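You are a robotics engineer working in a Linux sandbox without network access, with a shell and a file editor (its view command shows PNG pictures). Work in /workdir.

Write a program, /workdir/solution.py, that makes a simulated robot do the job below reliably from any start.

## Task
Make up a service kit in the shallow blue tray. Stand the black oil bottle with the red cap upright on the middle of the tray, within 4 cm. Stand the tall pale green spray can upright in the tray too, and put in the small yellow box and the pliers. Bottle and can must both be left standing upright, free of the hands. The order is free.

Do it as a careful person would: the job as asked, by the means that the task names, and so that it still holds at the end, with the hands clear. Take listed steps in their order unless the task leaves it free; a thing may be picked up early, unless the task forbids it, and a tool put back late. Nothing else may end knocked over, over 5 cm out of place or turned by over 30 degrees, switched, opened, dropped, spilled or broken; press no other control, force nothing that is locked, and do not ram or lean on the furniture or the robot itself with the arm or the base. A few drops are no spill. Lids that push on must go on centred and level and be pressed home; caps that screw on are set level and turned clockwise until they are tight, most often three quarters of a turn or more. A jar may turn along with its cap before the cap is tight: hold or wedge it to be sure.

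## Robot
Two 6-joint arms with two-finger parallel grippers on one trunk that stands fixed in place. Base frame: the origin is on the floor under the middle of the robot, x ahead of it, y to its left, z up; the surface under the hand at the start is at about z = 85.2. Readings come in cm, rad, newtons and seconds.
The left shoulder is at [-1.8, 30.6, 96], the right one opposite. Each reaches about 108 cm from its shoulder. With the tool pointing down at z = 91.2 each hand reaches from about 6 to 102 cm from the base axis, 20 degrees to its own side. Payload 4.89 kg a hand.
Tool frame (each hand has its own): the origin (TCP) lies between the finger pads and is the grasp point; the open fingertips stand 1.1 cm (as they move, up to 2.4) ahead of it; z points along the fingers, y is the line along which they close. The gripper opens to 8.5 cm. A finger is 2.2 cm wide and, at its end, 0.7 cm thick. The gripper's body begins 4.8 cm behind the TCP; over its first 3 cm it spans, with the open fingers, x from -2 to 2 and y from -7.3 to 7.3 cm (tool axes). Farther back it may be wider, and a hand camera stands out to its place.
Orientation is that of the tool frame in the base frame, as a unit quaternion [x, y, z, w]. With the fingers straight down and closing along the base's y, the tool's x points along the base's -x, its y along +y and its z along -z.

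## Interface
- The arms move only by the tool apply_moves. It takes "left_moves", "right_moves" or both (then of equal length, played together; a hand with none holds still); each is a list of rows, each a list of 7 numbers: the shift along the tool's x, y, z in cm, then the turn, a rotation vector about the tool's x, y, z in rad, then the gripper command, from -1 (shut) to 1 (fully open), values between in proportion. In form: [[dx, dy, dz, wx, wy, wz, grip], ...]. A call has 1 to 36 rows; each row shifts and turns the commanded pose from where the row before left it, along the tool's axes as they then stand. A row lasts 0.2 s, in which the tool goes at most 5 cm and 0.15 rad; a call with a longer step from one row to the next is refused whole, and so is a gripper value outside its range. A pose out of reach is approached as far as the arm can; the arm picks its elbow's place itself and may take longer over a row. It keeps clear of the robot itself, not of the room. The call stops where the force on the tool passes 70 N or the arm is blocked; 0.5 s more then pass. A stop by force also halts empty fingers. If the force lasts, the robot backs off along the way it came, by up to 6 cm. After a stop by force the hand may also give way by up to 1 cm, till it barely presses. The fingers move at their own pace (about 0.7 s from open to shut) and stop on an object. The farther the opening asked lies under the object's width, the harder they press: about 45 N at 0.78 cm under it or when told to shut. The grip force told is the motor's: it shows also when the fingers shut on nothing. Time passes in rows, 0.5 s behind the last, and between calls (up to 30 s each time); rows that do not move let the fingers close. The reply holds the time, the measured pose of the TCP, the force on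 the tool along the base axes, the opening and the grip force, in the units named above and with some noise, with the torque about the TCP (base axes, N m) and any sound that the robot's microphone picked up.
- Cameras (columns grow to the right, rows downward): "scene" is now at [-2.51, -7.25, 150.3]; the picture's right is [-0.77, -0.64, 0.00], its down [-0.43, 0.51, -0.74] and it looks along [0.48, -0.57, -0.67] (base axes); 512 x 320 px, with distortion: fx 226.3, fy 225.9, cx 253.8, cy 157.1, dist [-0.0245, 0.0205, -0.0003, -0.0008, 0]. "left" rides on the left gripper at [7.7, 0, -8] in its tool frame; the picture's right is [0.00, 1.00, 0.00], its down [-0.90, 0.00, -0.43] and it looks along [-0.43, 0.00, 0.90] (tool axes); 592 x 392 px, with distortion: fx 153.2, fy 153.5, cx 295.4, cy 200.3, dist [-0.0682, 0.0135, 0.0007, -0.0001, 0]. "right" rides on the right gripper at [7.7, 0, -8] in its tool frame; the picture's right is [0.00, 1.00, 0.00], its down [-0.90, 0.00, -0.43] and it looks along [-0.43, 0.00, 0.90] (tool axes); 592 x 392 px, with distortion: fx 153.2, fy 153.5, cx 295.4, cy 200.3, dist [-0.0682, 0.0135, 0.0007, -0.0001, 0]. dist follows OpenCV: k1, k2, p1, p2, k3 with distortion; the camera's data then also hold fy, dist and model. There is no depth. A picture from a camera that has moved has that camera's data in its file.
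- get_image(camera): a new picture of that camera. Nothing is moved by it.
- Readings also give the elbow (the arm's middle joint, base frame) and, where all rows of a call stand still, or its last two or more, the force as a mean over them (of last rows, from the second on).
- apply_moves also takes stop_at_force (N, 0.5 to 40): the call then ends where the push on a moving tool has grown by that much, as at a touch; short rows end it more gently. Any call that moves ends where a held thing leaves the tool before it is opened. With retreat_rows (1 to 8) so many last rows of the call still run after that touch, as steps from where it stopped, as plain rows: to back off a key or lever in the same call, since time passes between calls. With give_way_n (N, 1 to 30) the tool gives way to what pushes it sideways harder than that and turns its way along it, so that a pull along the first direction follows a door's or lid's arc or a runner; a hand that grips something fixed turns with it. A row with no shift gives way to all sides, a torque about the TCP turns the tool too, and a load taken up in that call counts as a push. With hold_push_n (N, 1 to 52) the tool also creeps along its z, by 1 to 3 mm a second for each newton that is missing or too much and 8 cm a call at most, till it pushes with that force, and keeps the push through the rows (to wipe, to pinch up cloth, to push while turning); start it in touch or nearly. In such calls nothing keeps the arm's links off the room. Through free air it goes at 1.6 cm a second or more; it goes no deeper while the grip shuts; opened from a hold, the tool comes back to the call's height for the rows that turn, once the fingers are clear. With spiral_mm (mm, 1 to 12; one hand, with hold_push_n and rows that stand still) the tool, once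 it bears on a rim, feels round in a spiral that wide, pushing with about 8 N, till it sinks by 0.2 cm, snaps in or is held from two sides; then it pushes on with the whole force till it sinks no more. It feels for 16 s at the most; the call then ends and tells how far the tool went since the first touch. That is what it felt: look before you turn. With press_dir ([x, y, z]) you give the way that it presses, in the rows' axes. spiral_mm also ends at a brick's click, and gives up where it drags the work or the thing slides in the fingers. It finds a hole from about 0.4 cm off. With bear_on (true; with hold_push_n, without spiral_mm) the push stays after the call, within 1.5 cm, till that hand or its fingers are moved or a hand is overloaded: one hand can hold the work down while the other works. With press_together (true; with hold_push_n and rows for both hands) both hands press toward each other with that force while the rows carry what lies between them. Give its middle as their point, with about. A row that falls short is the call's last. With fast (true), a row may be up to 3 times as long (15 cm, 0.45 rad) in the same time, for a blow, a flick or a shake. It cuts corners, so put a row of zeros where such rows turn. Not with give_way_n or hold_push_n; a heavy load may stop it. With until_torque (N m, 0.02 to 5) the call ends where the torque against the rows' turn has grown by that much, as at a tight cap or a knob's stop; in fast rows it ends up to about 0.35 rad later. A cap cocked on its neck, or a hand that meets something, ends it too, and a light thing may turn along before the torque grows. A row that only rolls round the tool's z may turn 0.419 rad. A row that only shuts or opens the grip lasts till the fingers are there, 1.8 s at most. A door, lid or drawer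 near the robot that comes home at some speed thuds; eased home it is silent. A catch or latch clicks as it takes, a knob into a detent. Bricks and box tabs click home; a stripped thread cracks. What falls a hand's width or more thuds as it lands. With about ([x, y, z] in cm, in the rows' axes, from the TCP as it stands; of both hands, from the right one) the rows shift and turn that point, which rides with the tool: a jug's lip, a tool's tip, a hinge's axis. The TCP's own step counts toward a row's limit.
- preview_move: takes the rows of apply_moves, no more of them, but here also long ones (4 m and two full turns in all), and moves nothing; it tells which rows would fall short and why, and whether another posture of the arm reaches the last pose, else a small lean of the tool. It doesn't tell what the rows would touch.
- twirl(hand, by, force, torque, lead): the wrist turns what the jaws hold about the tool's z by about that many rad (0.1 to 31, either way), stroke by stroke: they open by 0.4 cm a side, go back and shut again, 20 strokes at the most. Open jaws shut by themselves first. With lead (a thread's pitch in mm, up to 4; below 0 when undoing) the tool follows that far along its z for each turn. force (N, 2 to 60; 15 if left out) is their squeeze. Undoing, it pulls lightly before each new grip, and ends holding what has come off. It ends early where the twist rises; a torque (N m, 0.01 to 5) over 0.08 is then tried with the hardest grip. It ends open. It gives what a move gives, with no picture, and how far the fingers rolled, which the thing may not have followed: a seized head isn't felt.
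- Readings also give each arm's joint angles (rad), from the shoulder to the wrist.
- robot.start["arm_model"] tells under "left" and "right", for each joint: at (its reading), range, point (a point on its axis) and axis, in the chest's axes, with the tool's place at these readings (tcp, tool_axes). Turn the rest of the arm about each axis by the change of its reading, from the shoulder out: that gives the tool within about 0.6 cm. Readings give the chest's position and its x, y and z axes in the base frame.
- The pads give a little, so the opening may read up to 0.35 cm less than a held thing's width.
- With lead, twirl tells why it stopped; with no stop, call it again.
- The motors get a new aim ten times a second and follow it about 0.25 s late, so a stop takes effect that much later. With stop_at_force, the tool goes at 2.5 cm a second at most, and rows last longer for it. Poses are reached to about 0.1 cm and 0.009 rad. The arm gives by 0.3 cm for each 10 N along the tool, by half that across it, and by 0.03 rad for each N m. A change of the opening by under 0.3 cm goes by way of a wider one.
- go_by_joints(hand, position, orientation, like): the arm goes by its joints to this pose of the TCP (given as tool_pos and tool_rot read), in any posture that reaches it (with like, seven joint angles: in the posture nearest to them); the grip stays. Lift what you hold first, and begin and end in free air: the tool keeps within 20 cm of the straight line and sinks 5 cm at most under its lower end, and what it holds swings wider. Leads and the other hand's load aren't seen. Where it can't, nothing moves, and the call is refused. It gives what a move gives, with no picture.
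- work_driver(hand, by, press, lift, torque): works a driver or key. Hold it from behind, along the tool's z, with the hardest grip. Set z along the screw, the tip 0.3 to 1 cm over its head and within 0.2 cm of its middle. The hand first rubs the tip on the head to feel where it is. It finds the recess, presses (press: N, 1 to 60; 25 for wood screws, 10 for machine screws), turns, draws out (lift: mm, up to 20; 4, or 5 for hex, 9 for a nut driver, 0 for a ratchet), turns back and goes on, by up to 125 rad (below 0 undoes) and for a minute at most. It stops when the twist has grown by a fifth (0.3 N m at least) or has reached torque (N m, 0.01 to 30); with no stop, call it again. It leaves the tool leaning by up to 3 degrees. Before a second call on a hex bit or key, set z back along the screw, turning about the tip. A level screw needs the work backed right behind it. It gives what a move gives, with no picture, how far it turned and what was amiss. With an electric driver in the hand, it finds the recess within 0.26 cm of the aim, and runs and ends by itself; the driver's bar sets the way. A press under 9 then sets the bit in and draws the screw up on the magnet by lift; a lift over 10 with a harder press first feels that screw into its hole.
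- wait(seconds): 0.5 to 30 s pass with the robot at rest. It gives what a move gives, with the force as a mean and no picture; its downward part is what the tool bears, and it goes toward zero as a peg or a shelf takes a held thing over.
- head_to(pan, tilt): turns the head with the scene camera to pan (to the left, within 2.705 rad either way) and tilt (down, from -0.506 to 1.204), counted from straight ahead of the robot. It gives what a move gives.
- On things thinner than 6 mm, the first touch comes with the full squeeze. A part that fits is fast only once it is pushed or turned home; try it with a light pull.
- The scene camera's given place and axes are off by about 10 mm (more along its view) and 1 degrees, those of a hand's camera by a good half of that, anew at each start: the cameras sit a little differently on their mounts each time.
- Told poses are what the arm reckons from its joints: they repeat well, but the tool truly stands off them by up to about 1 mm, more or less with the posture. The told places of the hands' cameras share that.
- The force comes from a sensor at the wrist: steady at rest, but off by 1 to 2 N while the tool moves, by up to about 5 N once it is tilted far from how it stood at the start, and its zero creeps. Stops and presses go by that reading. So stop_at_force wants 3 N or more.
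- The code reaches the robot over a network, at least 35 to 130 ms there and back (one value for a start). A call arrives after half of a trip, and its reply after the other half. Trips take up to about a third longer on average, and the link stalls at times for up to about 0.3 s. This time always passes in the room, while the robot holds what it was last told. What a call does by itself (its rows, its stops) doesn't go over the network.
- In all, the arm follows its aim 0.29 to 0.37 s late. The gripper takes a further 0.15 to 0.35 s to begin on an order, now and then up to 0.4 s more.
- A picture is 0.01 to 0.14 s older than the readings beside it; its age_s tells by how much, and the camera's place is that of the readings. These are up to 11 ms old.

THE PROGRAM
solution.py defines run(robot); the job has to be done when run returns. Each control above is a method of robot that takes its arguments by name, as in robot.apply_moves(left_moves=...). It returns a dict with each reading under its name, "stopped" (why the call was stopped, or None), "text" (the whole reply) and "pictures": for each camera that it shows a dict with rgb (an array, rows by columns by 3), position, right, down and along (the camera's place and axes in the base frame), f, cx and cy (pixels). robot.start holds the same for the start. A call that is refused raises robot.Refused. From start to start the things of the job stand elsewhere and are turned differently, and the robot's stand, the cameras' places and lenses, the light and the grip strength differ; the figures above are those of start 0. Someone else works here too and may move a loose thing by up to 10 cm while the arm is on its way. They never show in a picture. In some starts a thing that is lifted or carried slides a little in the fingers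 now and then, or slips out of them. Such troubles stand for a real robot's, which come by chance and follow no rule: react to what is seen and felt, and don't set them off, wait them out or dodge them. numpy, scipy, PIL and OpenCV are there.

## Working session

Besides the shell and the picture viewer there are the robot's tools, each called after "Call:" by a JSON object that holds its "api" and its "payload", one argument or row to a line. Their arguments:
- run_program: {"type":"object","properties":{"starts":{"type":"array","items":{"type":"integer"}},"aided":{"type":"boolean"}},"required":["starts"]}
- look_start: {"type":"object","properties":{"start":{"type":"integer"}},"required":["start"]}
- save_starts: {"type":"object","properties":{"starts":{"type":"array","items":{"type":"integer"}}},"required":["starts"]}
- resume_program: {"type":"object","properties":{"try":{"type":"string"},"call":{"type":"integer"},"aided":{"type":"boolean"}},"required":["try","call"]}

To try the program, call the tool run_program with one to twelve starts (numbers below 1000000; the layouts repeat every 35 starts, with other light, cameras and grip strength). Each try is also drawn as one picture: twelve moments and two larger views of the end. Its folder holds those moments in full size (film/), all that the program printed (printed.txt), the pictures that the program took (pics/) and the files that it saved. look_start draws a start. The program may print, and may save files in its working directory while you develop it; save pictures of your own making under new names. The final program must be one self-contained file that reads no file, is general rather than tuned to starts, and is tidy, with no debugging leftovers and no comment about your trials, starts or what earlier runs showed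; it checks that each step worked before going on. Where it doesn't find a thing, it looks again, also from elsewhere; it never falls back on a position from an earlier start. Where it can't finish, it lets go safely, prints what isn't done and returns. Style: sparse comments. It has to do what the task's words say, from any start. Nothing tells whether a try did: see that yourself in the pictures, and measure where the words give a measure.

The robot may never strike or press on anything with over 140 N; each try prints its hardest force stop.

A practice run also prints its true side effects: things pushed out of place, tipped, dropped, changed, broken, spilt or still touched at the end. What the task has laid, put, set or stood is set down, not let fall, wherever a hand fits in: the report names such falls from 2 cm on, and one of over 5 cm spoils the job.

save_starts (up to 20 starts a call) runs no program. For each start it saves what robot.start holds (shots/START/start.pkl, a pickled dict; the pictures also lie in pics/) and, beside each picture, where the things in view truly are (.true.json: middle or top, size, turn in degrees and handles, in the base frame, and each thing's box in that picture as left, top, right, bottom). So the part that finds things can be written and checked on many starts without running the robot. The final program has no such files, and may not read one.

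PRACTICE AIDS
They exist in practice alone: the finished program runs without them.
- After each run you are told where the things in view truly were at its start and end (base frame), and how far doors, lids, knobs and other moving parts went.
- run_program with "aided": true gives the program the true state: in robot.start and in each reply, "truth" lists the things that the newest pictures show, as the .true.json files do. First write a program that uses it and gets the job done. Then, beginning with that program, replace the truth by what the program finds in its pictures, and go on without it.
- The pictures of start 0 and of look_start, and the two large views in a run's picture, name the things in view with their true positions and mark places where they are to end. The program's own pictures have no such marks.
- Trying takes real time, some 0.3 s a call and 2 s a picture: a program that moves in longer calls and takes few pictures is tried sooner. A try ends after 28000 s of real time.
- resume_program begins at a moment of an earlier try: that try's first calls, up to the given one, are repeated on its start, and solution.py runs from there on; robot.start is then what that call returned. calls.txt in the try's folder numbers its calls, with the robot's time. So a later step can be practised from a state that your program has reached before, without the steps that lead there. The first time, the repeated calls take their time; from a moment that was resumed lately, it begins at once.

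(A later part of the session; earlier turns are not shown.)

```bash
cd /workdir; cat > summ.py <<'E'
import json,pickle,glob,sys,os
for s in range(35):
    if not os.path.exists(f'shots/{s}'): continue
    d=pickle.load(open(f'shots/{s}/start.pkl','rb'))
    th={}
    for c in ['scene','left','right']:
        for t in json.load(open(f'shots/{s}/pics/000_{c}.true.json'))['things']:
            th[t['name']]=t
    print('==',s,'L',d['left_tool_pos'],'R',d['right_tool_pos'],d['head pan, tilt'])
    for n,t in th.items():
        if 'size' in t and 'centre' in t and n!='lid': print('   ',n,t['centre'],t['size'],t['yaw'],t['tilt'],t['foot_top_z'])
        elif n=='sliding vice jaw': print('   ',n,t['centre'],t['axis'])
E
python3 summ.py
```

```text
== 0 L [47.3, -2.79, 117.69] R [51.47, -54.56, 116.2] [-0.873, 0.737]
    motor oil bottle [50.0, -31.0, 96.3] [11.7, 5.8, 22.3] 90.0 0 [85.2, 107.5]
    parts cleaner can [58.5, -68.5, 95.7] [6.5, 6.5, 21.0] -33.0 0 [85.2, 106.1]
    yellow spark plug box [38.2, -25.9, 89.4] [2.6, 3.0, 8.5] -43.0 0 [85.2, 93.7]
    blue parts tray [34.0, -53.3, 87.1] [40.0, 25.0, 3.8] 92.0 0 [85.2, 89.0]
    blue pliers [73.0, -55.0, 85.7] [6.5, 13.9, 1.1] -180.0 0 [85.2, 86.3]
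    oily rag [59.1, -51.2, 89.5] [11.3, 10.6, 8.6] 130.0 0 [85.2, 93.8]
    sliding vice jaw [63.0, -24.3, 96.0] [0.0, 1.0, 0.0]
== 1 L [47.44, -1.85, 111.68] R [49.56, -52.77, 119.74] [-0.883, 0.674]
    motor oil bottle [50.0, -31.0, 96.3] [11.7, 5.8, 22.3] 90.0 0 [85.2, 107.5]
    parts cleaner can [66.4, -81.1, 95.7] [6.5, 6.5, 21.0] -129.0 0 [85.2, 106.1]
    yellow spark plug box [33.0, -24.3, 89.4] [2.6, 3.0, 8.5] -87.0 0 [85.2, 93.7]
    blue parts tray [34.0, -53.3, 87.1] [40.0, 25.0, 3.8] 92.0 0 [85.2, 89.0]
    blue pliers [73.0, -55.0, 85.7] [6.5, 13.9, 1.1] -180.0 0 [85.2, 86.3]
    sliding vice jaw [63.0, -24.3, 96.0] [0.0, 1.0, 0.0]
    oily rag [59.1, -51.2, 89.5] [11.3, 10.6, 8.6] 130.0 0 [85.2, 93.8]
== 2 L [47.44, -0.4, 117.14] R [47.78, -50.17, 115.91] [-0.78, 0.852]
    motor oil bottle [50.0, -26.0, 96.3] [11.7, 5.8, 22.3] 90.0 0 [85.2, 107.5]
    parts cleaner can [69.9, -71.1, 95.7] [6.5, 6.5, 21.0] -165.0 0 [85.2, 106.1]
    yellow spark plug box [40.8, -24.9, 89.4] [2.6, 3.0, 8.5] 72.0 0 [85.2, 93.7]
    blue parts tray [31.0, -56.5, 87.1] [40.0, 25.0, 3.8] 90.0 0 [85.2, 89.0]
    blue pliers [73.3, -57.2, 85.7] [6.5, 13.9, 1.1] 0.0 0 [85.2, 86.3]
    oily rag [59.1, -46.2, 89.5] [11.3, 10.6, 8.6] 130.0 0 [85.2, 93.8]
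    sliding vice jaw [63.0, -19.3, 96.0] [0.0, 1.0, 0.0]
== 3 L [38.29, -6.35, 112.5] R [41.85, -46.23, 117.51] [-0.946, 0.81]
    motor oil bottle [50.0, -31.0, 96.3] [11.7, 5.8, 22.3] 90.0 0 [85.2, 107.5]
    parts cleaner can [74.2, -76.0, 95.7] [6.5, 6.5, 21.0] 35.0 0 [85.2, 106.1]
    yellow spark plug box [34.2, -23.9, 89.4] [2.6, 3.0, 8.5] -124.0 0 [85.2, 93.7]
    blue parts tray [34.0, -53.3, 87.1] [40.0, 25.0, 3.8] 92.0 0 [85.2, 89.0]
    blue pliers [73.0, -55.0, 85.7] [6.5, 13.9, 1.1] -180.0 0 [85.2, 86.3]
    oily rag [59.1, -51.2, 89.5] [11.3, 10.6, 8.6] 130.0 0 [85.2, 93.8]
    sliding vice jaw [63.0, -24.3, 96.0] [0.0, 1.0, 0.0]
== 4 L [38.24, -6.76, 116.62] R [43.64, -45.72, 120.02] [-0.951, 0.752]
    motor oil bottle [50.0, -36.0, 96.3] [11.7, 5.8, 22.3] 90.0 0 [85.2, 107.5]
    parts cleaner can [57.7, -80.2, 95.7] [6.5, 6.5, 21.0] 98.0 0 [85.2, 106.1]
    yellow spark plug box [38.1, -30.4, 89.4] [2.6, 3.0, 8.5] -22.0 0 [85.2, 93.7]
    blue parts tray [34.0, -58.3, 87.1] [40.0, 25.0, 3.8] 92.0 0 [85.2, 89.0]
    blue pliers [73.0, -60.0, 85.7] [6.5, 13.9, 1.1] -180.0 0 [85.2, 86.3]
    sliding vice jaw [63.0, -29.3, 96.0] [0.0, 1.0, 0.0]
    oily rag [59.1, -56.2, 89.5] [11.3, 10.6, 8.6] 130.0 0 [85.2, 93.8]
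== 5 L [47.36, -2.4, 114.11] R [39.7, -52.19, 112.4] [-0.749, 0.696]
    motor oil bottle [40.9, -28.2, 96.3] [11.7, 5.8, 22.3] -76.0 0 [85.2, 107.5]
    parts cleaner can [62.0, -73.3, 95.7] [6.5, 6.5, 21.0] -138.0 0 [85.2, 106.1]
    yellow spark plug box [32.5, -36.7, 89.4] [2.6, 3.0, 8.5] 178.0 0 [85.2, 93.7]
    blue parts tray [34.9, -66.2, 87.1] [40.0, 25.0, 3.8] -89.0 0 [85.2, 89.0]
    blue pliers [73.0, -55.0, 85.7] [6.5, 13.9, 1.1] -180.0 0 [85.2, 86.3]
    oily rag [59.1, -51.2, 89.5] [11.3, 10.6, 8.6] 130.0 0 [85.2, 93.8]
    sliding vice jaw [63.0, -24.3, 96.0] [0.0, 1.0, 0.0]
== 6 L [38.32, -6.03, 118.51] R [51.29, -28.27, 106.84] [-0.733, 0.785]
    motor oil bottle [47.4, -29.3, 96.3] [11.7, 5.8, 22.3] -155.0 0 [85.2, 107.5]
    parts cleaner can [67.7, -74.3, 95.7] [6.5, 6.5, 21.0] 1.0 0 [85.2, 106.1]
    yellow spark plug box [41.5, -20.2, 89.4] [2.6, 3.0, 8.5] 128.0 0 [85.2, 93.7]
    blue parts tray [30.0, -57.3, 87.1] [40.0, 25.0, 3.8] 98.0 0 [85.2, 89.0]
    blue pliers [67.7, -62.8, 85.7] [6.5, 13.9, 1.1] -117.0 0 [85.2, 86.3]
    sliding vice jaw [63.0, -19.3, 96.0] [0.0, 1.0, 0.0]
    oily rag [59.1, -46.2, 89.5] [11.3, 10.6, 8.6] 130.0 0 [85.2, 93.8]
    torn carton flap [89.7, -25.0, 90.9] [30.1, 41.5, 11.5] 90.0 0 [85.2, 96.7]
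== 7 L [47.45, -0.59, 113.88] R [40.24, -47.76, 113.81] [-0.937, 0.782]
    motor oil bottle [50.0, -26.0, 96.3] [11.7, 5.8, 22.3] 90.0 0 [85.2, 107.5]
    parts cleaner can [69.0, -68.5, 95.7] [6.5, 6.5, 21.0] 77.0 0 [85.2, 106.1]
    yellow spark plug box [29.6, -18.4, 89.4] [2.6, 3.0, 8.5] -70.0 0 [85.2, 93.7]
    blue parts tray [34.0, -48.3, 87.1] [40.0, 25.0, 3.8] 92.0 0 [85.2, 89.0]
    blue pliers [71.8, -59.0, 85.7] [6.5, 13.9, 1.1] -86.0 0 [85.2, 86.3]
    sliding vice jaw [63.0, -19.3, 96.0] [0.0, 1.0, 0.0]
    oily rag [59.1, -46.2, 89.5] [11.3, 10.6, 8.6] 130.0 0 [85.2, 93.8]
== 8 L [38.28, -6.34, 111.84] R [45.34, -47.9, 118.79] [-0.705, 0.819]
    motor oil bottle [48.4, -28.1, 96.3] [11.7, 5.8, 22.3] -177.0 0 [85.2, 107.5]
    parts cleaner can [59.3, -68.6, 95.7] [6.5, 6.5, 21.0] 179.0 0 [85.2, 106.1]
    yellow spark plug box [37.1, -26.6, 89.4] [2.6, 3.0, 8.5] -34.0 0 [85.2, 93.7]
    blue parts tray [34.0, -53.3, 87.1] [40.0, 25.0, 3.8] 92.0 0 [85.2, 89.0]
    blue pliers [73.0, -55.0, 85.7] [6.5, 13.9, 1.1] -180.0 0 [85.2, 86.3]
    oily rag [59.1, -51.2, 89.5] [11.3, 10.6, 8.6] 130.0 0 [85.2, 93.8]
    sliding vice jaw [63.0, -24.3, 96.0] [0.0, 1.0, 0.0]
== 9 L [38.31, -6.01, 120.74] R [34.19, -44.47, 112.9] [-0.761, 0.679]
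    motor oil bottle [34.4, -44.9, 96.3] [11.7, 5.8, 22.3] -72.0 0 [85.2, 107.5]
    parts cleaner can [55.1, -80.0, 95.7] [6.5, 6.5, 21.0] 148.0 0 [85.2, 106.1]
    yellow spark plug box [32.0, -28.9, 89.4] [2.6, 3.0, 8.5] -65.0 0 [85.2, 93.7]
    blue parts tray [34.3, -74.7, 87.1] [40.0, 25.0, 3.8] -88.0 0 [85.2, 89.0]
    blue pliers [73.0, -60.0, 85.7] [6.5, 13.9, 1.1] -180.0 0 [85.2, 86.3]
    sliding vice jaw [63.0, -29.3, 96.0] [0.0, 1.0, 0.0]
    oily rag [59.1, -56.2, 89.5] [11.3, 10.6, 8.6] 130.0 0 [85.2, 93.8]
== 10 L [47.33, -2.27, 114.83] R [35.71, -47.77, 116.98] [-0.705, 0.702]
    motor oil bottle [47.6, -29.9, 96.3] [11.7, 5.8, 22.3] 17.0 0 [85.2, 107.5]
    parts cleaner can [60.6, -70.9, 95.7] [6.5, 6.5, 21.0] -137.0 0 [85.2, 106.1]
    yellow spark plug box [35.3, -30.6, 89.4] [2.6, 3.0, 8.5] -74.0 0 [85.2, 93.7]
    blue parts tray [34.0, -58.3, 87.1] [40.0, 25.0, 3.8] 92.0 0 [85.2, 89.0]
    blue pliers [74.1, -79.0, 85.7] [6.5, 13.9, 1.1] -5.0 0 [85.2, 86.3]
    sliding vice jaw [63.0, -29.3, 96.0] [0.0, 1.0, 0.0]
    oily rag [59.1, -56.2, 89.5] [11.3, 10.6, 8.6] 130.0 0 [85.2, 93.8]
== 11 L [38.77, -0.13, 120.93] R [32.79, -45.47, 117.67] [-0.888, 0.806]
    motor oil bottle [50.0, -26.0, 96.3] [11.7, 5.8, 22.3] 90.0 0 [85.2, 107.5]
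    parts cleaner can [59.5, -76.7, 95.7] [6.5, 6.5, 21.0] 30.0 0 [85.2, 106.1]
    yellow spark plug box [37.9, -21.1, 89.4] [2.6, 3.0, 8.5] -170.0 0 [85.2, 93.7]
    blue parts tray [34.0, -48.3, 87.1] [40.0, 25.0, 3.8] 92.0 0 [85.2, 89.0]
    blue pliers [73.0, -50.0, 85.7] [6.5, 13.9, 1.1] -180.0 0 [85.2, 86.3]
    oily rag [59.1, -46.2, 89.5] [11.3, 10.6, 8.6] 130.0 0 [85.2, 93.8]
    sliding vice jaw [63.0, -19.3, 96.0] [0.0, 1.0, 0.0]
== 12 L [47.45, -0.0, 116.23] R [35.75, -43.18, 113.37] [-0.609, 0.726]
    motor oil bottle [50.0, -26.0, 96.3] [11.7, 5.8, 22.3] 90.0 0 [85.2, 107.5]
    parts cleaner can [54.4, -64.7, 95.7] [6.5, 6.5, 21.0] 118.0 0 [85.2, 106.1]
    yellow spark plug box [39.7, -23.8, 89.4] [2.6, 3.0, 8.5] 103.0 0 [85.2, 93.7]
    blue parts tray [34.0, -48.3, 87.1] [40.0, 25.0, 3.8] 92.0 0 [85.2, 89.0]
    blue pliers [73.8, -57.4, 85.7] [6.5, 13.9, 1.1] 5.0 0 [85.2, 86.3]
    sliding vice jaw [63.0, -19.3, 96.0] [0.0, 1.0, 0.0]
    oily rag [59.1, -46.2, 89.5] [11.3, 10.6, 8.6] 130.0 0 [85.2, 93.8]
== 13 L [47.4, -0.8, 117.56] R [48.8, -50.85, 112.88] [-0.869, 0.764]
    motor oil bottle [42.1, -26.7, 96.3] [11.7, 5.8, 22.3] 176.0 0 [85.2, 107.5]
    parts cleaner can [73.7, -67.3, 95.7] [6.5, 6.5, 21.0] -173.0 0 [85.2, 106.1]
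    yellow spark plug box [31.1, -29.5, 89.4] [2.6, 3.0, 8.5] 149.0 0 [85.2, 93.7]
    blue parts tray [34.0, -53.3, 87.1] [40.0, 25.0, 3.8] 92.0 0 [85.2, 89.0]
    blue pliers [73.0, -55.0, 85.7] [6.5, 13.9, 1.1] -180.0 0 [85.2, 86.3]
    oily rag [59.1, -51.2, 89.5] [11.3, 10.6, 8.6] 130.0 0 [85.2, 93.8]
    sliding vice jaw [63.0, -24.3, 96.0] [0.0, 1.0, 0.0]
== 14 L [47.32, -3.45, 110.06] R [26.07, -39.64, 116.53] [-0.726, 0.728]
    motor oil bottle [50.0, -36.0, 96.3] [11.7, 5.8, 22.3] 90.0 0 [85.2, 107.5]
    parts cleaner can [60.3, -73.2, 95.7] [6.5, 6.5, 21.0] -69.0 0 [85.2, 106.1]
    yellow spark plug box [25.3, -29.4, 89.4] [2.6, 3.0, 8.5] 41.0 0 [85.2, 93.7]
    blue parts tray [34.0, -58.3, 87.1] [40.0, 25.0, 3.8] 92.0 0 [85.2, 89.0]
    blue pliers [74.4, -63.5, 85.7] [6.5, 13.9, 1.1] 5.0 0 [85.2, 86.3]
    sliding vice jaw [63.0, -29.3, 96.0] [0.0, 1.0, 0.0]
== 15 L [49.85, 25.48, 113.11] R [54.81, -11.68, 113.13] [0.325, 0.768]
    motor oil bottle [61.4, 13.6, 96.3] [11.7, 5.8, 22.3] -80.0 0 [85.2, 107.5]
    parts cleaner can [107.9, 38.3, 95.7] [6.5, 6.5, 21.0] 116.0 0 [85.2, 106.1]
    yellow spark plug box [65.6, -1.4, 89.4] [2.6, 3.0, 8.5] 105.0 0 [85.2, 93.7]
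    blue parts tray [89.8, -2.5, 87.1] [40.0, 25.0, 3.8] 178.0 0 [85.2, 89.0]
    sliding vice jaw [59.3, 28.0, 96.0] [-1.0, 0.0, 0.0]
    torn carton flap [65.0, 54.7, 90.9] [30.1, 41.5, 11.5] -180.0 0 [85.2, 96.7]
    oily rag [86.2, 24.1, 89.5] [11.3, 10.6, 8.6] -140.0 0 [85.2, 93.8]
== 16 L [47.44, -0.56, 117.14] R [39.09, -47.25, 114.44] [-0.867, 0.89]
    motor oil bottle [46.9, -27.3, 96.3] [11.7, 5.8, 22.3] 65.0 0 [85.2, 107.5]
    parts cleaner can [54.0, -66.6, 95.7] [6.5, 6.5, 21.0] 52.0 0 [85.2, 106.1]
    yellow spark plug box [35.6, -32.0, 89.4] [2.6, 3.0, 8.5] 51.0 0 [85.2, 93.7]
    blue parts tray [31.2, -62.3, 87.1] [40.0, 25.0, 3.8] -98.0 0 [85.2, 89.0]
    blue pliers [73.8, -65.9, 85.7] [6.5, 13.9, 1.1] 173.0 0 [85.2, 86.3]
    oily rag [59.1, -51.2, 89.5] [11.3, 10.6, 8.6] 130.0 0 [85.2, 93.8]
    sliding vice jaw [63.0, -24.3, 96.0] [0.0, 1.0, 0.0]
== 17 L [38.16, -7.22, 110.68] R [36.18, -42.86, 119.01] [-0.654, 0.705]
    motor oil bottle [50.2, -26.5, 96.3] [11.7, 5.8, 22.3] -54.0 0 [85.2, 107.5]
    parts cleaner can [61.4, -68.3, 95.7] [6.5, 6.5, 21.0] -48.0 0 [85.2, 106.1]
    yellow spark plug box [36.9, -23.2, 89.4] [2.6, 3.0, 8.5] -2.0 0 [85.2, 93.7]
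    blue parts tray [31.4, -55.2, 87.1] [40.0, 25.0, 3.8] -90.0 0 [85.2, 89.0]
    blue pliers [73.0, -55.0, 85.7] [6.5, 13.9, 1.1] -180.0 0 [85.2, 86.3]
    sliding vice jaw [63.0, -24.3, 96.0] [0.0, 1.0, 0.0]
    oily rag [59.1, -51.2, 89.5] [11.3, 10.6, 8.6] 130.0 0 [85.2, 93.8]
== 18 L [47.25, -4.46, 111.53] R [26.22, -39.61, 111.66] [-0.539, 0.874]
    motor oil bottle [42.6, -21.3, 96.3] [11.7, 5.8, 22.3] 177.0 0 [85.2, 107.5]
    parts cleaner can [53.6, -69.3, 95.7] [6.5, 6.5, 21.0] -4.0 0 [85.2, 106.1]
    yellow spark plug box [33.5, -18.7, 89.4] [2.6, 3.0, 8.5] -95.0 0 [85.2, 93.7]
    blue parts tray [34.0, -48.3, 87.1] [40.0, 25.0, 3.8] 92.0 0 [85.2, 89.0]
    blue pliers [66.6, -63.0, 85.7] [6.5, 13.9, 1.1] 179.0 0 [85.2, 86.3]
    sliding vice jaw [63.0, -19.3, 96.0] [0.0, 1.0, 0.0]
    oily rag [59.1, -46.2, 89.5] [11.3, 10.6, 8.6] 130.0 0 [85.2, 93.8]
== 19 L [38.2, -6.82, 118.87] R [52.52, -59.0, 114.16] [-0.812, 0.696]
    motor oil bottle [48.6, -33.3, 96.3] [11.7, 5.8, 22.3] -145.0 0 [85.2, 107.5]
    parts cleaner can [66.6, -76.3, 95.7] [6.5, 6.5, 21.0] 18.0 0 [85.2, 106.1]
    yellow spark plug box [31.0, -28.6, 89.4] [2.6, 3.0, 8.5] -94.0 0 [85.2, 93.7]
    blue parts tray [32.7, -62.6, 87.1] [40.0, 25.0, 3.8] -92.0 0 [85.2, 89.0]
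    blue pliers [73.0, -60.0, 85.7] [6.5, 13.9, 1.1] -180.0 0 [85.2, 86.3]
    oily rag [59.1, -56.2, 89.5] [11.3, 10.6, 8.6] 130.0 0 [85.2, 93.8]
    sliding vice jaw [63.0, -29.3, 96.0] [0.0, 1.0, 0.0]
== 20 L [47.2, -4.69, 110.37] R [36.6, -47.67, 118.38] [-0.572, 0.766]
    motor oil bottle [48.8, -26.7, 96.3] [11.7, 5.8, 22.3] -167.0 0 [85.2, 107.5]
    parts cleaner can [53.3, -66.9, 95.7] [6.5, 6.5, 21.0] 98.0 0 [85.2, 106.1]
    yellow spark plug box [39.0, -23.2, 89.4] [2.6, 3.0, 8.5] -111.0 0 [85.2, 93.7]
    blue parts tray [34.0, -53.3, 87.1] [40.0, 25.0, 3.8] 92.0 0 [85.2, 89.0]
    blue pliers [69.2, -64.2, 85.7] [6.5, 13.9, 1.1] -87.0 0 [85.2, 86.3]
    sliding vice jaw [63.0, -24.3, 96.0] [0.0, 1.0, 0.0]
    oily rag [59.1, -51.2, 89.5] [11.3, 10.6, 8.6] 130.0 0 [85.2, 93.8]
== 21 L [47.17, -5.26, 112.87] R [38.91, -40.39, 111.74] [-0.658, 0.829]
    motor oil bottle [47.7, -25.7, 96.3] [11.7, 5.8, 22.3] 6.0 0 [85.2, 107.5]
    parts cleaner can [74.4, -52.8, 95.7] [6.5, 6.5, 21.0] -151.0 0 [85.2, 106.1]
    yellow spark plug box [22.2, -28.4, 89.4] [2.6, 3.0, 8.5] 162.0 0 [85.2, 93.7]
    blue parts tray [34.0, -53.3, 87.1] [40.0, 25.0, 3.8] 92.0 0 [85.2, 89.0]
    blue pliers [70.7, -71.3, 85.7] [6.5, 13.9, 1.1] -25.0 0 [85.2, 86.3]
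    sliding vice jaw [63.0, -24.3, 96.0] [0.0, 1.0, 0.0]
    oily rag [59.1, -51.2, 89.5] [11.3, 10.6, 8.6] 130.0 0 [85.2, 93.8]
== 22 L [47.18, -5.43, 110.59] R [38.6, -45.51, 117.68] [-0.515, 0.813]
    motor oil bottle [50.0, -31.0, 96.3] [11.7, 5.8, 22.3] 90.0 0 [85.2, 107.5]
    parts cleaner can [73.0, -69.0, 95.7] [6.5, 6.5, 21.0] -33.0 0 [85.2, 106.1]
    yellow spark plug box [40.4, -26.3, 89.4] [2.6, 3.0, 8.5] 116.0 0 [85.2, 93.7]
    blue parts tray [34.0, -53.3, 87.1] [40.0, 25.0, 3.8] 92.0 0 [85.2, 89.0]
    blue pliers [73.0, -55.0, 85.7] [6.5, 13.9, 1.1] -180.0 0 [85.2, 86.3]
    sliding vice jaw [63.0, -24.3, 96.0] [0.0, 1.0, 0.0]
    oily rag [59.1, -51.2, 89.5] [11.3, 10.6, 8.6] 130.0 0 [85.2, 93.8]
== 23 L [46.99, -6.72, 113.69] R [31.86, -46.17, 118.66] [-0.833, 0.808]
    motor oil bottle [50.0, -31.0, 96.3] [11.7, 5.8, 22.3] 90.0 0 [85.2, 107.5]
    parts cleaner can [63.4, -80.1, 95.7] [6.5, 6.5, 21.0] 158.0 0 [85.2, 106.1]
    yellow spark plug box [39.5, -24.4, 89.4] [2.6, 3.0, 8.5] -37.0 0 [85.2, 93.7]
    blue parts tray [34.0, -53.3, 87.1] [40.0, 25.0, 3.8] 92.0 0 [85.2, 89.0]
    blue pliers [73.0, -55.0, 85.7] [6.5, 13.9, 1.1] -180.0 0 [85.2, 86.3]
    sliding vice jaw [63.0, -24.3, 96.0] [0.0, 1.0, 0.0]
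    oily rag [59.1, -51.2, 89.5] [11.3, 10.6, 8.6] 130.0 0 [85.2, 93.8]
== 24 L [52.89, 37.54, 120.07] R [47.25, -3.41, 113.39] [0.209, 0.6]
    motor oil bottle [66.0, 25.0, 96.3] [11.7, 5.8, 22.3] 180.0 0 [85.2, 107.5]
    parts cleaner can [100.6, 36.9, 95.7] [6.5, 6.5, 21.0] -153.0 0 [85.2, 106.1]
    yellow spark plug box [58.8, 4.0, 89.4] [2.6, 3.0, 8.5] -103.0 0 [85.2, 93.7]
    blue parts tray [84.6, 7.5, 87.1] [40.0, 25.0, 3.8] -178.0 0 [85.2, 89.0]
    blue pliers [90.0, 48.0, 85.7] [6.5, 13.9, 1.1] -90.0 0 [85.2, 86.3]
    sliding vice jaw [59.3, 38.0, 96.0] [-1.0, 0.0, 0.0]
    torn carton flap [65.0, 64.7, 90.9] [30.1, 41.5, 11.5] 180.0 0 [85.2, 96.7]
== 25 L [38.13, -6.92, 115.75] R [39.14, -49.83, 115.7] [-0.609, 0.672]
    motor oil bottle [49.4, -25.8, 96.3] [11.7, 5.8, 22.3] -8.0 0 [85.2, 107.5]
    parts cleaner can [63.4, -67.9, 95.7] [6.5, 6.5, 21.0] -113.0 0 [85.2, 106.1]
    yellow spark plug box [38.6, -26.7, 89.4] [2.6, 3.0, 8.5] -133.0 0 [85.2, 93.7]
    blue parts tray [34.0, -53.3, 87.1] [40.0, 25.0, 3.8] 92.0 0 [85.2, 89.0]
    blue pliers [73.0, -55.0, 85.7] [6.5, 13.9, 1.1] -180.0 0 [85.2, 86.3]
    oily rag [59.1, -51.2, 89.5] [11.3, 10.6, 8.6] 130.0 0 [85.2, 93.8]
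    sliding vice jaw [63.0, -24.3, 96.0] [0.0, 1.0, 0.0]
== 26 L [47.4, -0.09, 114.79] R [44.09, -51.39, 114.04] [-0.632, 0.766]
    motor oil bottle [49.0, -25.5, 96.3] [11.7, 5.8, 22.3] 21.0 0 [85.2, 107.5]
    parts cleaner can [53.3, -64.6, 95.7] [6.5, 6.5, 21.0] 106.0 0 [85.2, 106.1]
    yellow spark plug box [37.3, -25.0, 89.4] [2.6, 3.0, 8.5] 15.0 0 [85.2, 93.7]
    blue parts tray [34.0, -53.3, 87.1] [40.0, 25.0, 3.8] 92.0 0 [85.2, 89.0]
    blue pliers [73.0, -55.0, 85.7] [6.5, 13.9, 1.1] -180.0 0 [85.2, 86.3]
    oily rag [59.1, -51.2, 89.5] [11.3, 10.6, 8.6] 130.0 0 [85.2, 93.8]
    sliding vice jaw [63.0, -24.3, 96.0] [0.0, 1.0, 0.0]
== 27 L [38.8, -0.58, 118.34] R [33.14, -45.25, 113.39] [-0.719, 0.745]
    motor oil bottle [50.0, -31.0, 96.3] [11.7, 5.8, 22.3] 90.0 0 [85.2, 107.5]
    parts cleaner can [68.7, -73.9, 95.7] [6.5, 6.5, 21.0] -102.0 0 [85.2, 106.1]
    yellow spark plug box [40.0, -27.8, 89.4] [2.6, 3.0, 8.5] -91.0 0 [85.2, 93.7]
    blue parts tray [34.0, -53.3, 87.1] [40.0, 25.0, 3.8] 92.0 0 [85.2, 89.0]
    blue pliers [73.0, -55.0, 85.7] [6.5, 13.9, 1.1] -180.0 0 [85.2, 86.3]
    oily rag [59.1, -51.2, 89.5] [11.3, 10.6, 8.6] 130.0 0 [85.2, 93.8]
    sliding vice jaw [63.0, -24.3, 96.0] [0.0, 1.0, 0.0]
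== 28 L [47.44, -0.14, 113.39] R [38.16, -41.05, 113.86] [-0.731, 0.883]
    motor oil bottle [44.7, -37.3, 96.3] [11.7, 5.8, 22.3] 53.0 0 [85.2, 107.5]
    parts cleaner can [69.6, -82.5, 95.7] [6.5, 6.5, 21.0] 26.0 0 [85.2, 106.1]
    yellow spark plug box [22.0, -33.2, 89.4] [2.6, 3.0, 8.5] 54.0 0 [85.2, 93.7]
    blue parts tray [33.1, -70.3, 87.1] [40.0, 25.0, 3.8] 79.0 0 [85.2, 89.0]
    blue pliers [74.0, -63.6, 85.7] [6.5, 13.9, 1.1] -8.0 0 [85.2, 86.3]
    sliding vice jaw [63.0, -29.3, 96.0] [0.0, 1.0, 0.0]
    oily rag [59.1, -56.2, 89.5] [11.3, 10.6, 8.6] 130.0 0 [85.2, 93.8]
== 29 L [47.11, -5.58, 111.43] R [32.32, -45.84, 119.82] [-0.672, 0.735]
    motor oil bottle [50.0, -41.0, 96.3] [11.7, 5.8, 22.3] 90.0 0 [85.2, 107.5]
    parts cleaner can [70.9, -85.0, 95.7] [6.5, 6.5, 21.0] 85.0 0 [85.2, 106.1]
    yellow spark plug box [31.9, -37.7, 89.4] [2.6, 3.0, 8.5] -9.0 0 [85.2, 93.7]
    blue parts tray [34.0, -63.3, 87.1] [40.0, 25.0, 3.8] 92.0 0 [85.2, 89.0]
    blue pliers [73.9, -71.7, 85.7] [6.5, 13.9, 1.1] 165.0 0 [85.2, 86.3]
    sliding vice jaw [63.0, -34.3, 96.0] [0.0, 1.0, 0.0]
    oily rag [59.1, -61.2, 89.5] [11.3, 10.6, 8.6] 130.0 0 [85.2, 93.8]
== 30 L [47.4, -0.15, 116.58] R [46.01, -55.44, 114.72] [-0.951, 0.855]
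    motor oil bottle [50.0, -31.0, 96.3] [11.7, 5.8, 22.3] 90.0 0 [85.2, 107.5]
    parts cleaner can [57.7, -73.5, 95.7] [6.5, 6.5, 21.0] 21.0 0 [85.2, 106.1]
    yellow spark plug box [24.0, -23.8, 89.4] [2.6, 3.0, 8.5] -2.0 0 [85.2, 93.7]
    blue parts tray [31.5, -68.4, 87.1] [40.0, 25.0, 3.8] -83.0 0 [85.2, 89.0]
    blue pliers [71.0, -69.7, 85.7] [6.5, 13.9, 1.1] 179.0 0 [85.2, 86.3]
    oily rag [59.1, -51.2, 89.5] [11.3, 10.6, 8.6] 130.0 0 [85.2, 93.8]
    sliding vice jaw [63.0, -24.3, 96.0] [0.0, 1.0, 0.0]
== 31 L [38.33, -6.19, 112.71] R [37.69, -48.54, 119.66] [-0.951, 0.74]
    motor oil bottle [51.8, -33.0, 96.3] [11.7, 5.8, 22.3] -91.0 0 [85.2, 107.5]
    parts cleaner can [60.0, -71.1, 95.7] [6.5, 6.5, 21.0] 138.0 0 [85.2, 106.1]
    yellow spark plug box [30.9, -29.4, 89.4] [2.6, 3.0, 8.5] 33.0 0 [85.2, 93.7]
    blue parts tray [32.3, -71.6, 87.1] [40.0, 25.0, 3.8] 104.0 0 [85.2, 89.0]
    blue pliers [73.2, -61.6, 85.7] [6.5, 13.9, 1.1] 14.0 0 [85.2, 86.3]
    sliding vice jaw [63.0, -29.3, 96.0] [0.0, 1.0, 0.0]
    oily rag [59.1, -56.2, 89.5] [11.3, 10.6, 8.6] 130.0 0 [85.2, 93.8]
== 32 L [47.1, -5.57, 110.24] R [50.49, -59.67, 113.72] [-0.672, 0.756]
    motor oil bottle [50.0, -26.0, 96.3] [11.7, 5.8, 22.3] 90.0 0 [85.2, 107.5]
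    parts cleaner can [53.1, -68.2, 95.7] [6.5, 6.5, 21.0] 81.0 0 [85.2, 106.1]
    yellow spark plug box [33.1, -18.0, 89.4] [2.6, 3.0, 8.5] -119.0 0 [85.2, 93.7]
    blue parts tray [34.0, -48.3, 87.1] [40.0, 25.0, 3.8] 92.0 0 [85.2, 89.0]
    blue pliers [67.8, -71.0, 85.7] [6.5, 13.9, 1.1] -25.0 0 [85.2, 86.3]
    sliding vice jaw [63.0, -19.3, 96.0] [0.0, 1.0, 0.0]
    oily rag [59.1, -46.2, 89.5] [11.3, 10.6, 8.6] 130.0 0 [85.2, 93.8]
== 33 L [47.13, -5.1, 118.15] R [29.01, -37.54, 114.71] [-0.929, 0.86]
    motor oil bottle [50.0, -31.0, 96.3] [11.7, 5.8, 22.3] 90.0 0 [85.2, 107.5]
    parts cleaner can [70.3, -77.5, 95.7] [6.5, 6.5, 21.0] 46.0 0 [85.2, 106.1]
    yellow spark plug box [22.8, -28.7, 89.4] [2.6, 3.0, 8.5] 145.0 0 [85.2, 93.7]
    blue parts tray [33.5, -68.0, 87.1] [40.0, 25.0, 3.8] -81.0 0 [85.2, 89.0]
    blue pliers [73.0, -55.0, 85.7] [6.5, 13.9, 1.1] -180.0 0 [85.2, 86.3]
    sliding vice jaw [63.0, -24.3, 96.0] [0.0, 1.0, 0.0]
    oily rag [59.1, -51.2, 89.5] [11.3, 10.6, 8.6] 130.0 0 [85.2, 93.8]
== 34 L [38.69, -2.86, 118.81] R [32.59, -45.66, 112.32] [-0.641, 0.778]
    motor oil bottle [44.1, -28.2, 96.3] [11.7, 5.8, 22.3] -53.0 0 [85.2, 107.5]
    parts cleaner can [57.4, -75.5, 95.7] [6.5, 6.5, 21.0] 158.0 0 [85.2, 106.1]
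    yellow spark plug box [34.3, -26.2, 89.4] [2.6, 3.0, 8.5] 112.0 0 [85.2, 93.7]
    blue parts tray [29.4, -58.1, 87.1] [40.0, 25.0, 3.8] 87.0 0 [85.2, 89.0]
    blue pliers [70.4, -76.7, 85.7] [6.5, 13.9, 1.1] -46.0 0 [85.2, 86.3]
    oily rag [59.1, -51.2, 89.5] [11.3, 10.6, 8.6] 130.0 0 [85.2, 93.8]
    sliding vice jaw [63.0, -24.3, 96.0] [0.0, 1.0, 0.0]
```

Call:
{"api": "look_start", "payload": {
  "start": 15
}}

```text
time_s: 0.0
left_tool_pos: [49.85, 25.48, 113.11]
left_tool_rot: [0.001, 1.0, 0.0, 0.0]
left_ft_force: [0.0, 0.0, 0.0]
left_moment: [0.0, 0.0, 0.0]
left_opening: 8.52
left_grip_force: 0.0
left_joint angles: [0.07, -0.101, 0.0, 1.696, 1.595, 1.571, 0.068]
left_elbow: [1.71, 41.58, 138.3]
right_tool_pos: [54.81, -11.68, 113.13]
right_tool_rot: [0.0, 1.0, 0.0, 0.0]
right_ft_force: [0.0, 0.0, 0.0]
right_moment: [0.0, 0.0, 0.0]
right_opening: 8.52
right_grip_force: 0.1
right_joint angles: [0.321, 0.159, 0.0, 1.428, 1.587, 1.571, 0.321]
right_elbow: [12.1, -39.2, 137.98]
chest position: [-0.0, -0.0, 96.02]
chest axes: [[1.0, 0.0, 0.0], [0.0, 1.0, 0.0], [0.0, 0.0, 1.0]]
head pan, tilt: [0.325, 0.768]
pictures: runs/003_start15/pics/000_scene.png, runs/003_start15/pics/000_right.png, runs/003_start15/pics/000_left.png
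```

```bash
cd /workdir; cat > mont.py <<'E'
import cv2,numpy as np,sys
def mont(files,out,cols=3,scale=1.0,labels=None):
    ims=[cv2.imread(f) if isinstance(f,str) else f for f in files]
    h=max(i.shape[0] for i in ims);w=max(i.shape[1] for i in ims)
    rows=(len(ims)+cols-1)//cols
    M=np.zeros((rows*h,cols*w,3),np.uint8)
    for k,i in enumerate(ims):
        i=i.copy()
        if labels: cv2.putText(i,str(labels[k]),(4,16),0,0.5,(0,255,0),1)
        M[k//cols*h:k//cols*h+i.shape[0],k%cols*w:k%cols*w+i.shape[1]]=i
    if scale!=1: M=cv2.resize(M,None,fx=scale,fy=scale,interpolation=cv2.INTER_CUBIC if scale>1 else cv2.INTER_AREA)
    cv2.imwrite(out,M)
if __name__=='__main__':
    mont(sys.argv[4:],sys.argv[1],int(sys.argv[2]),float(sys.argv[3]),[f[-28:] for f in sys.argv[4:]])
E
mkdir -p v; python3 mont.py v/a.png 3 1 shots/{15,24,6}/pics/000_{scene,left,right}.png
```

```text
(no output)
```

View /workdir/v/a.png

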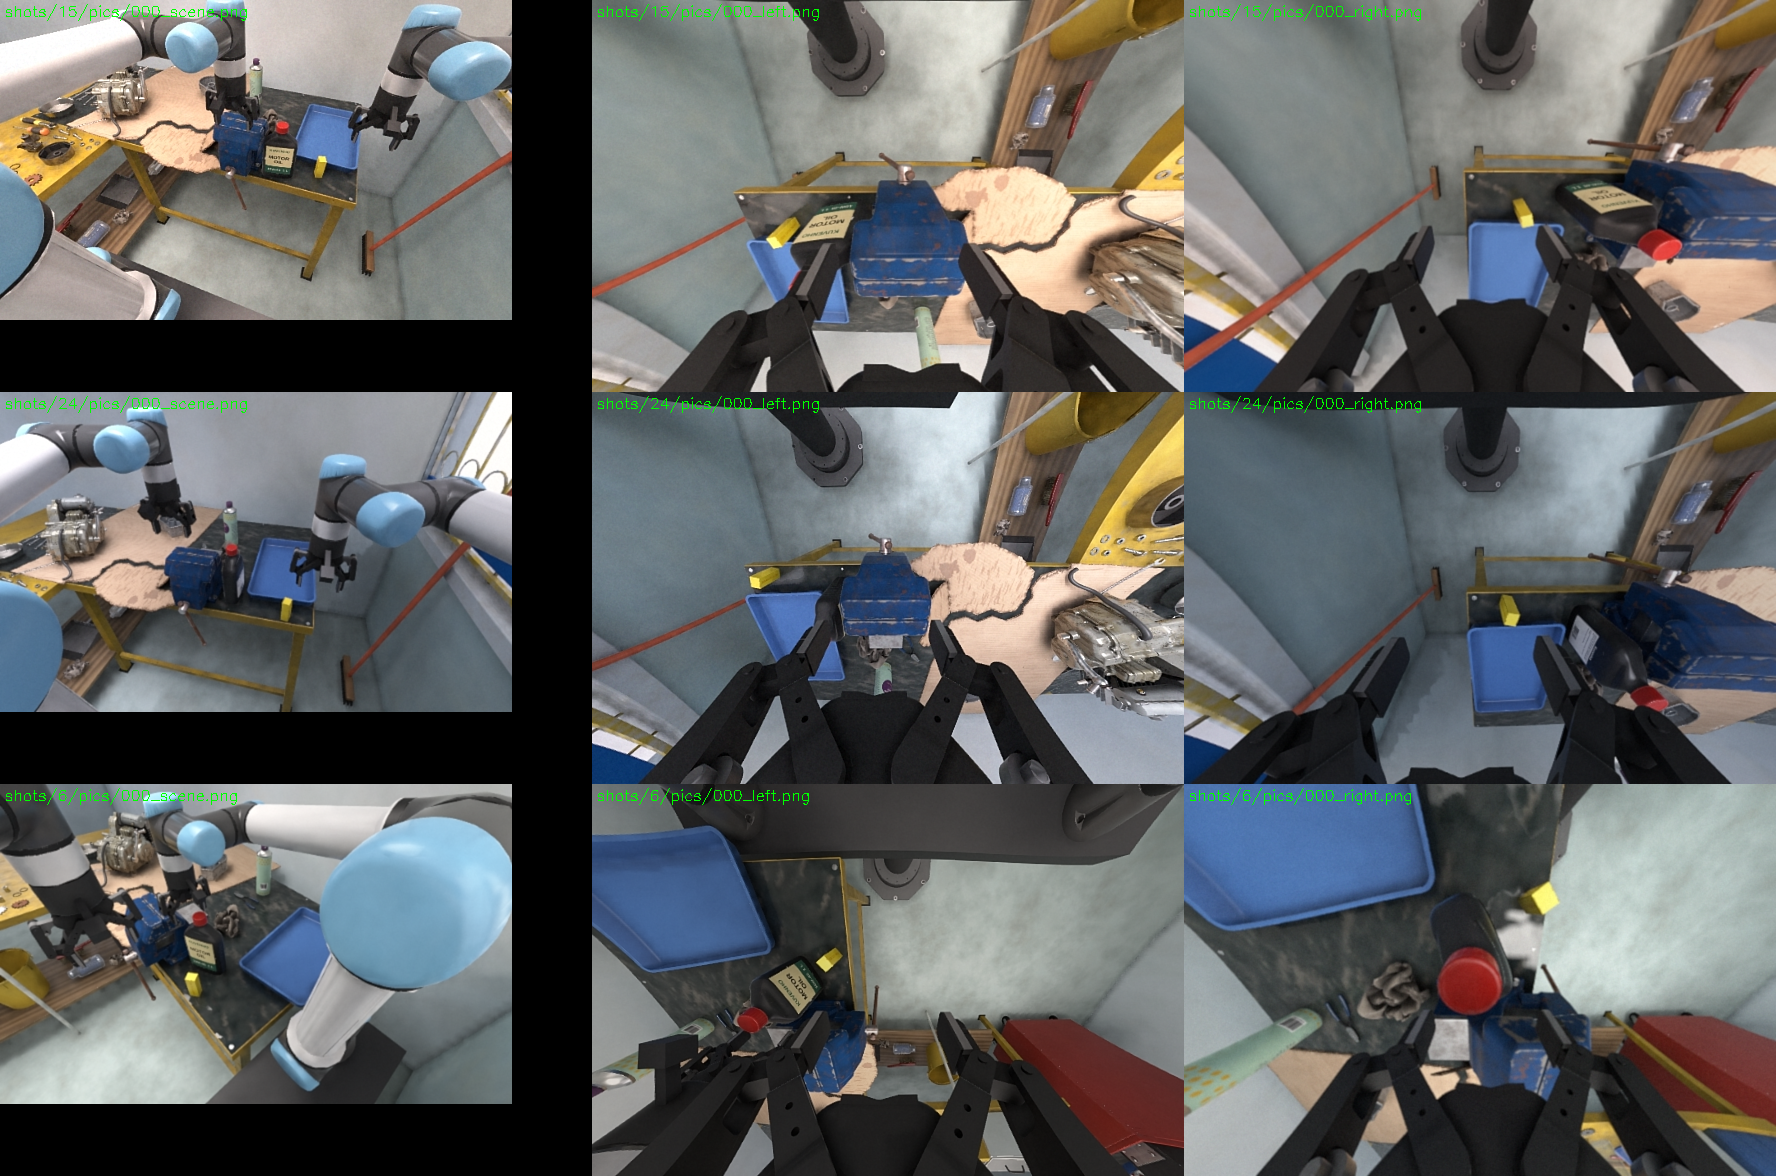

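```bash
cd /workdir; python3 mont.py v/a.png 3 1 shots/{0,1,2,3,4,5,7,8,9,10,11,12}/pics/000_right.png;  python3 mont.py v/b.png 3 1 shots/{0,1,2,3,4,5,7,8,9,10,11,12}/pics/000_scene.png; python3 mont.py v/c.png 1 3 shots/15/pics/000_scene.png; cat shots/15/pics/000_scene.true.json
```

```text
{"time_s": 0.0, "things": [{"name": "motor oil bottle", "centre": [61.4, 13.6, 96.3], "size": [11.7, 5.8, 22.3], "yaw": -80.0, "tilt": 0, "foot_top_z": [85.2, 107.5], "box": [262, 131, 297, 179]}, {"name": "blue tray", "top": [89.8, -2.5, 85.6], "size": [38.0, 23.0], "yaw": 178.0}, {"name": "parts cleaner can", "centre": [107.9, 38.3, 95.7], "size": [6.5, 6.5, 21.0], "yaw": 116.0, "tilt": 0, "foot_top_z": [85.2, 106.1], "box": [250, 64, 263, 104]}, {"name": "yellow spark plug box", "centre": [65.6, -1.4, 89.4], "size": [2.6, 3.0, 8.5], "yaw": 105.0, "tilt": 0, "foot_top_z": [85.2, 93.7], "box": [314, 156, 327, 178]}, {"name": "blue parts tray", "centre": [89.8, -2.5, 87.1], "size": [40.0, 25.0, 3.8], "yaw": 178.0, "tilt": 0, "foot_top_z": [85.2, 89.0], "box": [295, 104, 362, 173]}, {"name": "lid", "centre": [61.4, 13.6, 106.7], "size": [4.0, 4.0, 2.2], "yaw": -80.0, "tilt": 0, "foot_top_z": [105.6, 107.8], "box": [276, 122, 288, 134]}, {"name": "sliding vice jaw", "centre": [59.3, 28.0, 96.0], "moves": "slides", "axis": [-1.0, 0.0, 0.0], "now": 0.8, "shut_open": [0.0, 8.0], "box": [213, 118, 265, 177]}, {"name": "vice handle", "centre": [50.0, 26.6, 86.3], "handles": [[49.9, 24.0, 76.8]], "moves": "turns", "axis": [-1.0, 0.0, 0.0], "pivot": [49.9, 28.0, 91.2], "now": 576.0, "shut_open": [0.0, 5760.0], "box": [225, 166, 247, 210]}, {"name": "torn carton flap", "centre": [65.0, 54.7, 90.9], "size": [30.1, 41.5, 11.5], "yaw": -180.0, "tilt": 0, "foot_top_z": [85.2, 96.7], "box": [140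, 124, 220, 174]}, {"name": "oily rag", "centre": [86.2, 24.1, 89.5], "size": [11.3, 10.6, 8.6], "yaw": -140.0, "tilt": 0, "foot_top_z": [85.2, 93.8], "box": [261, 109, 282, 137]}]}
```

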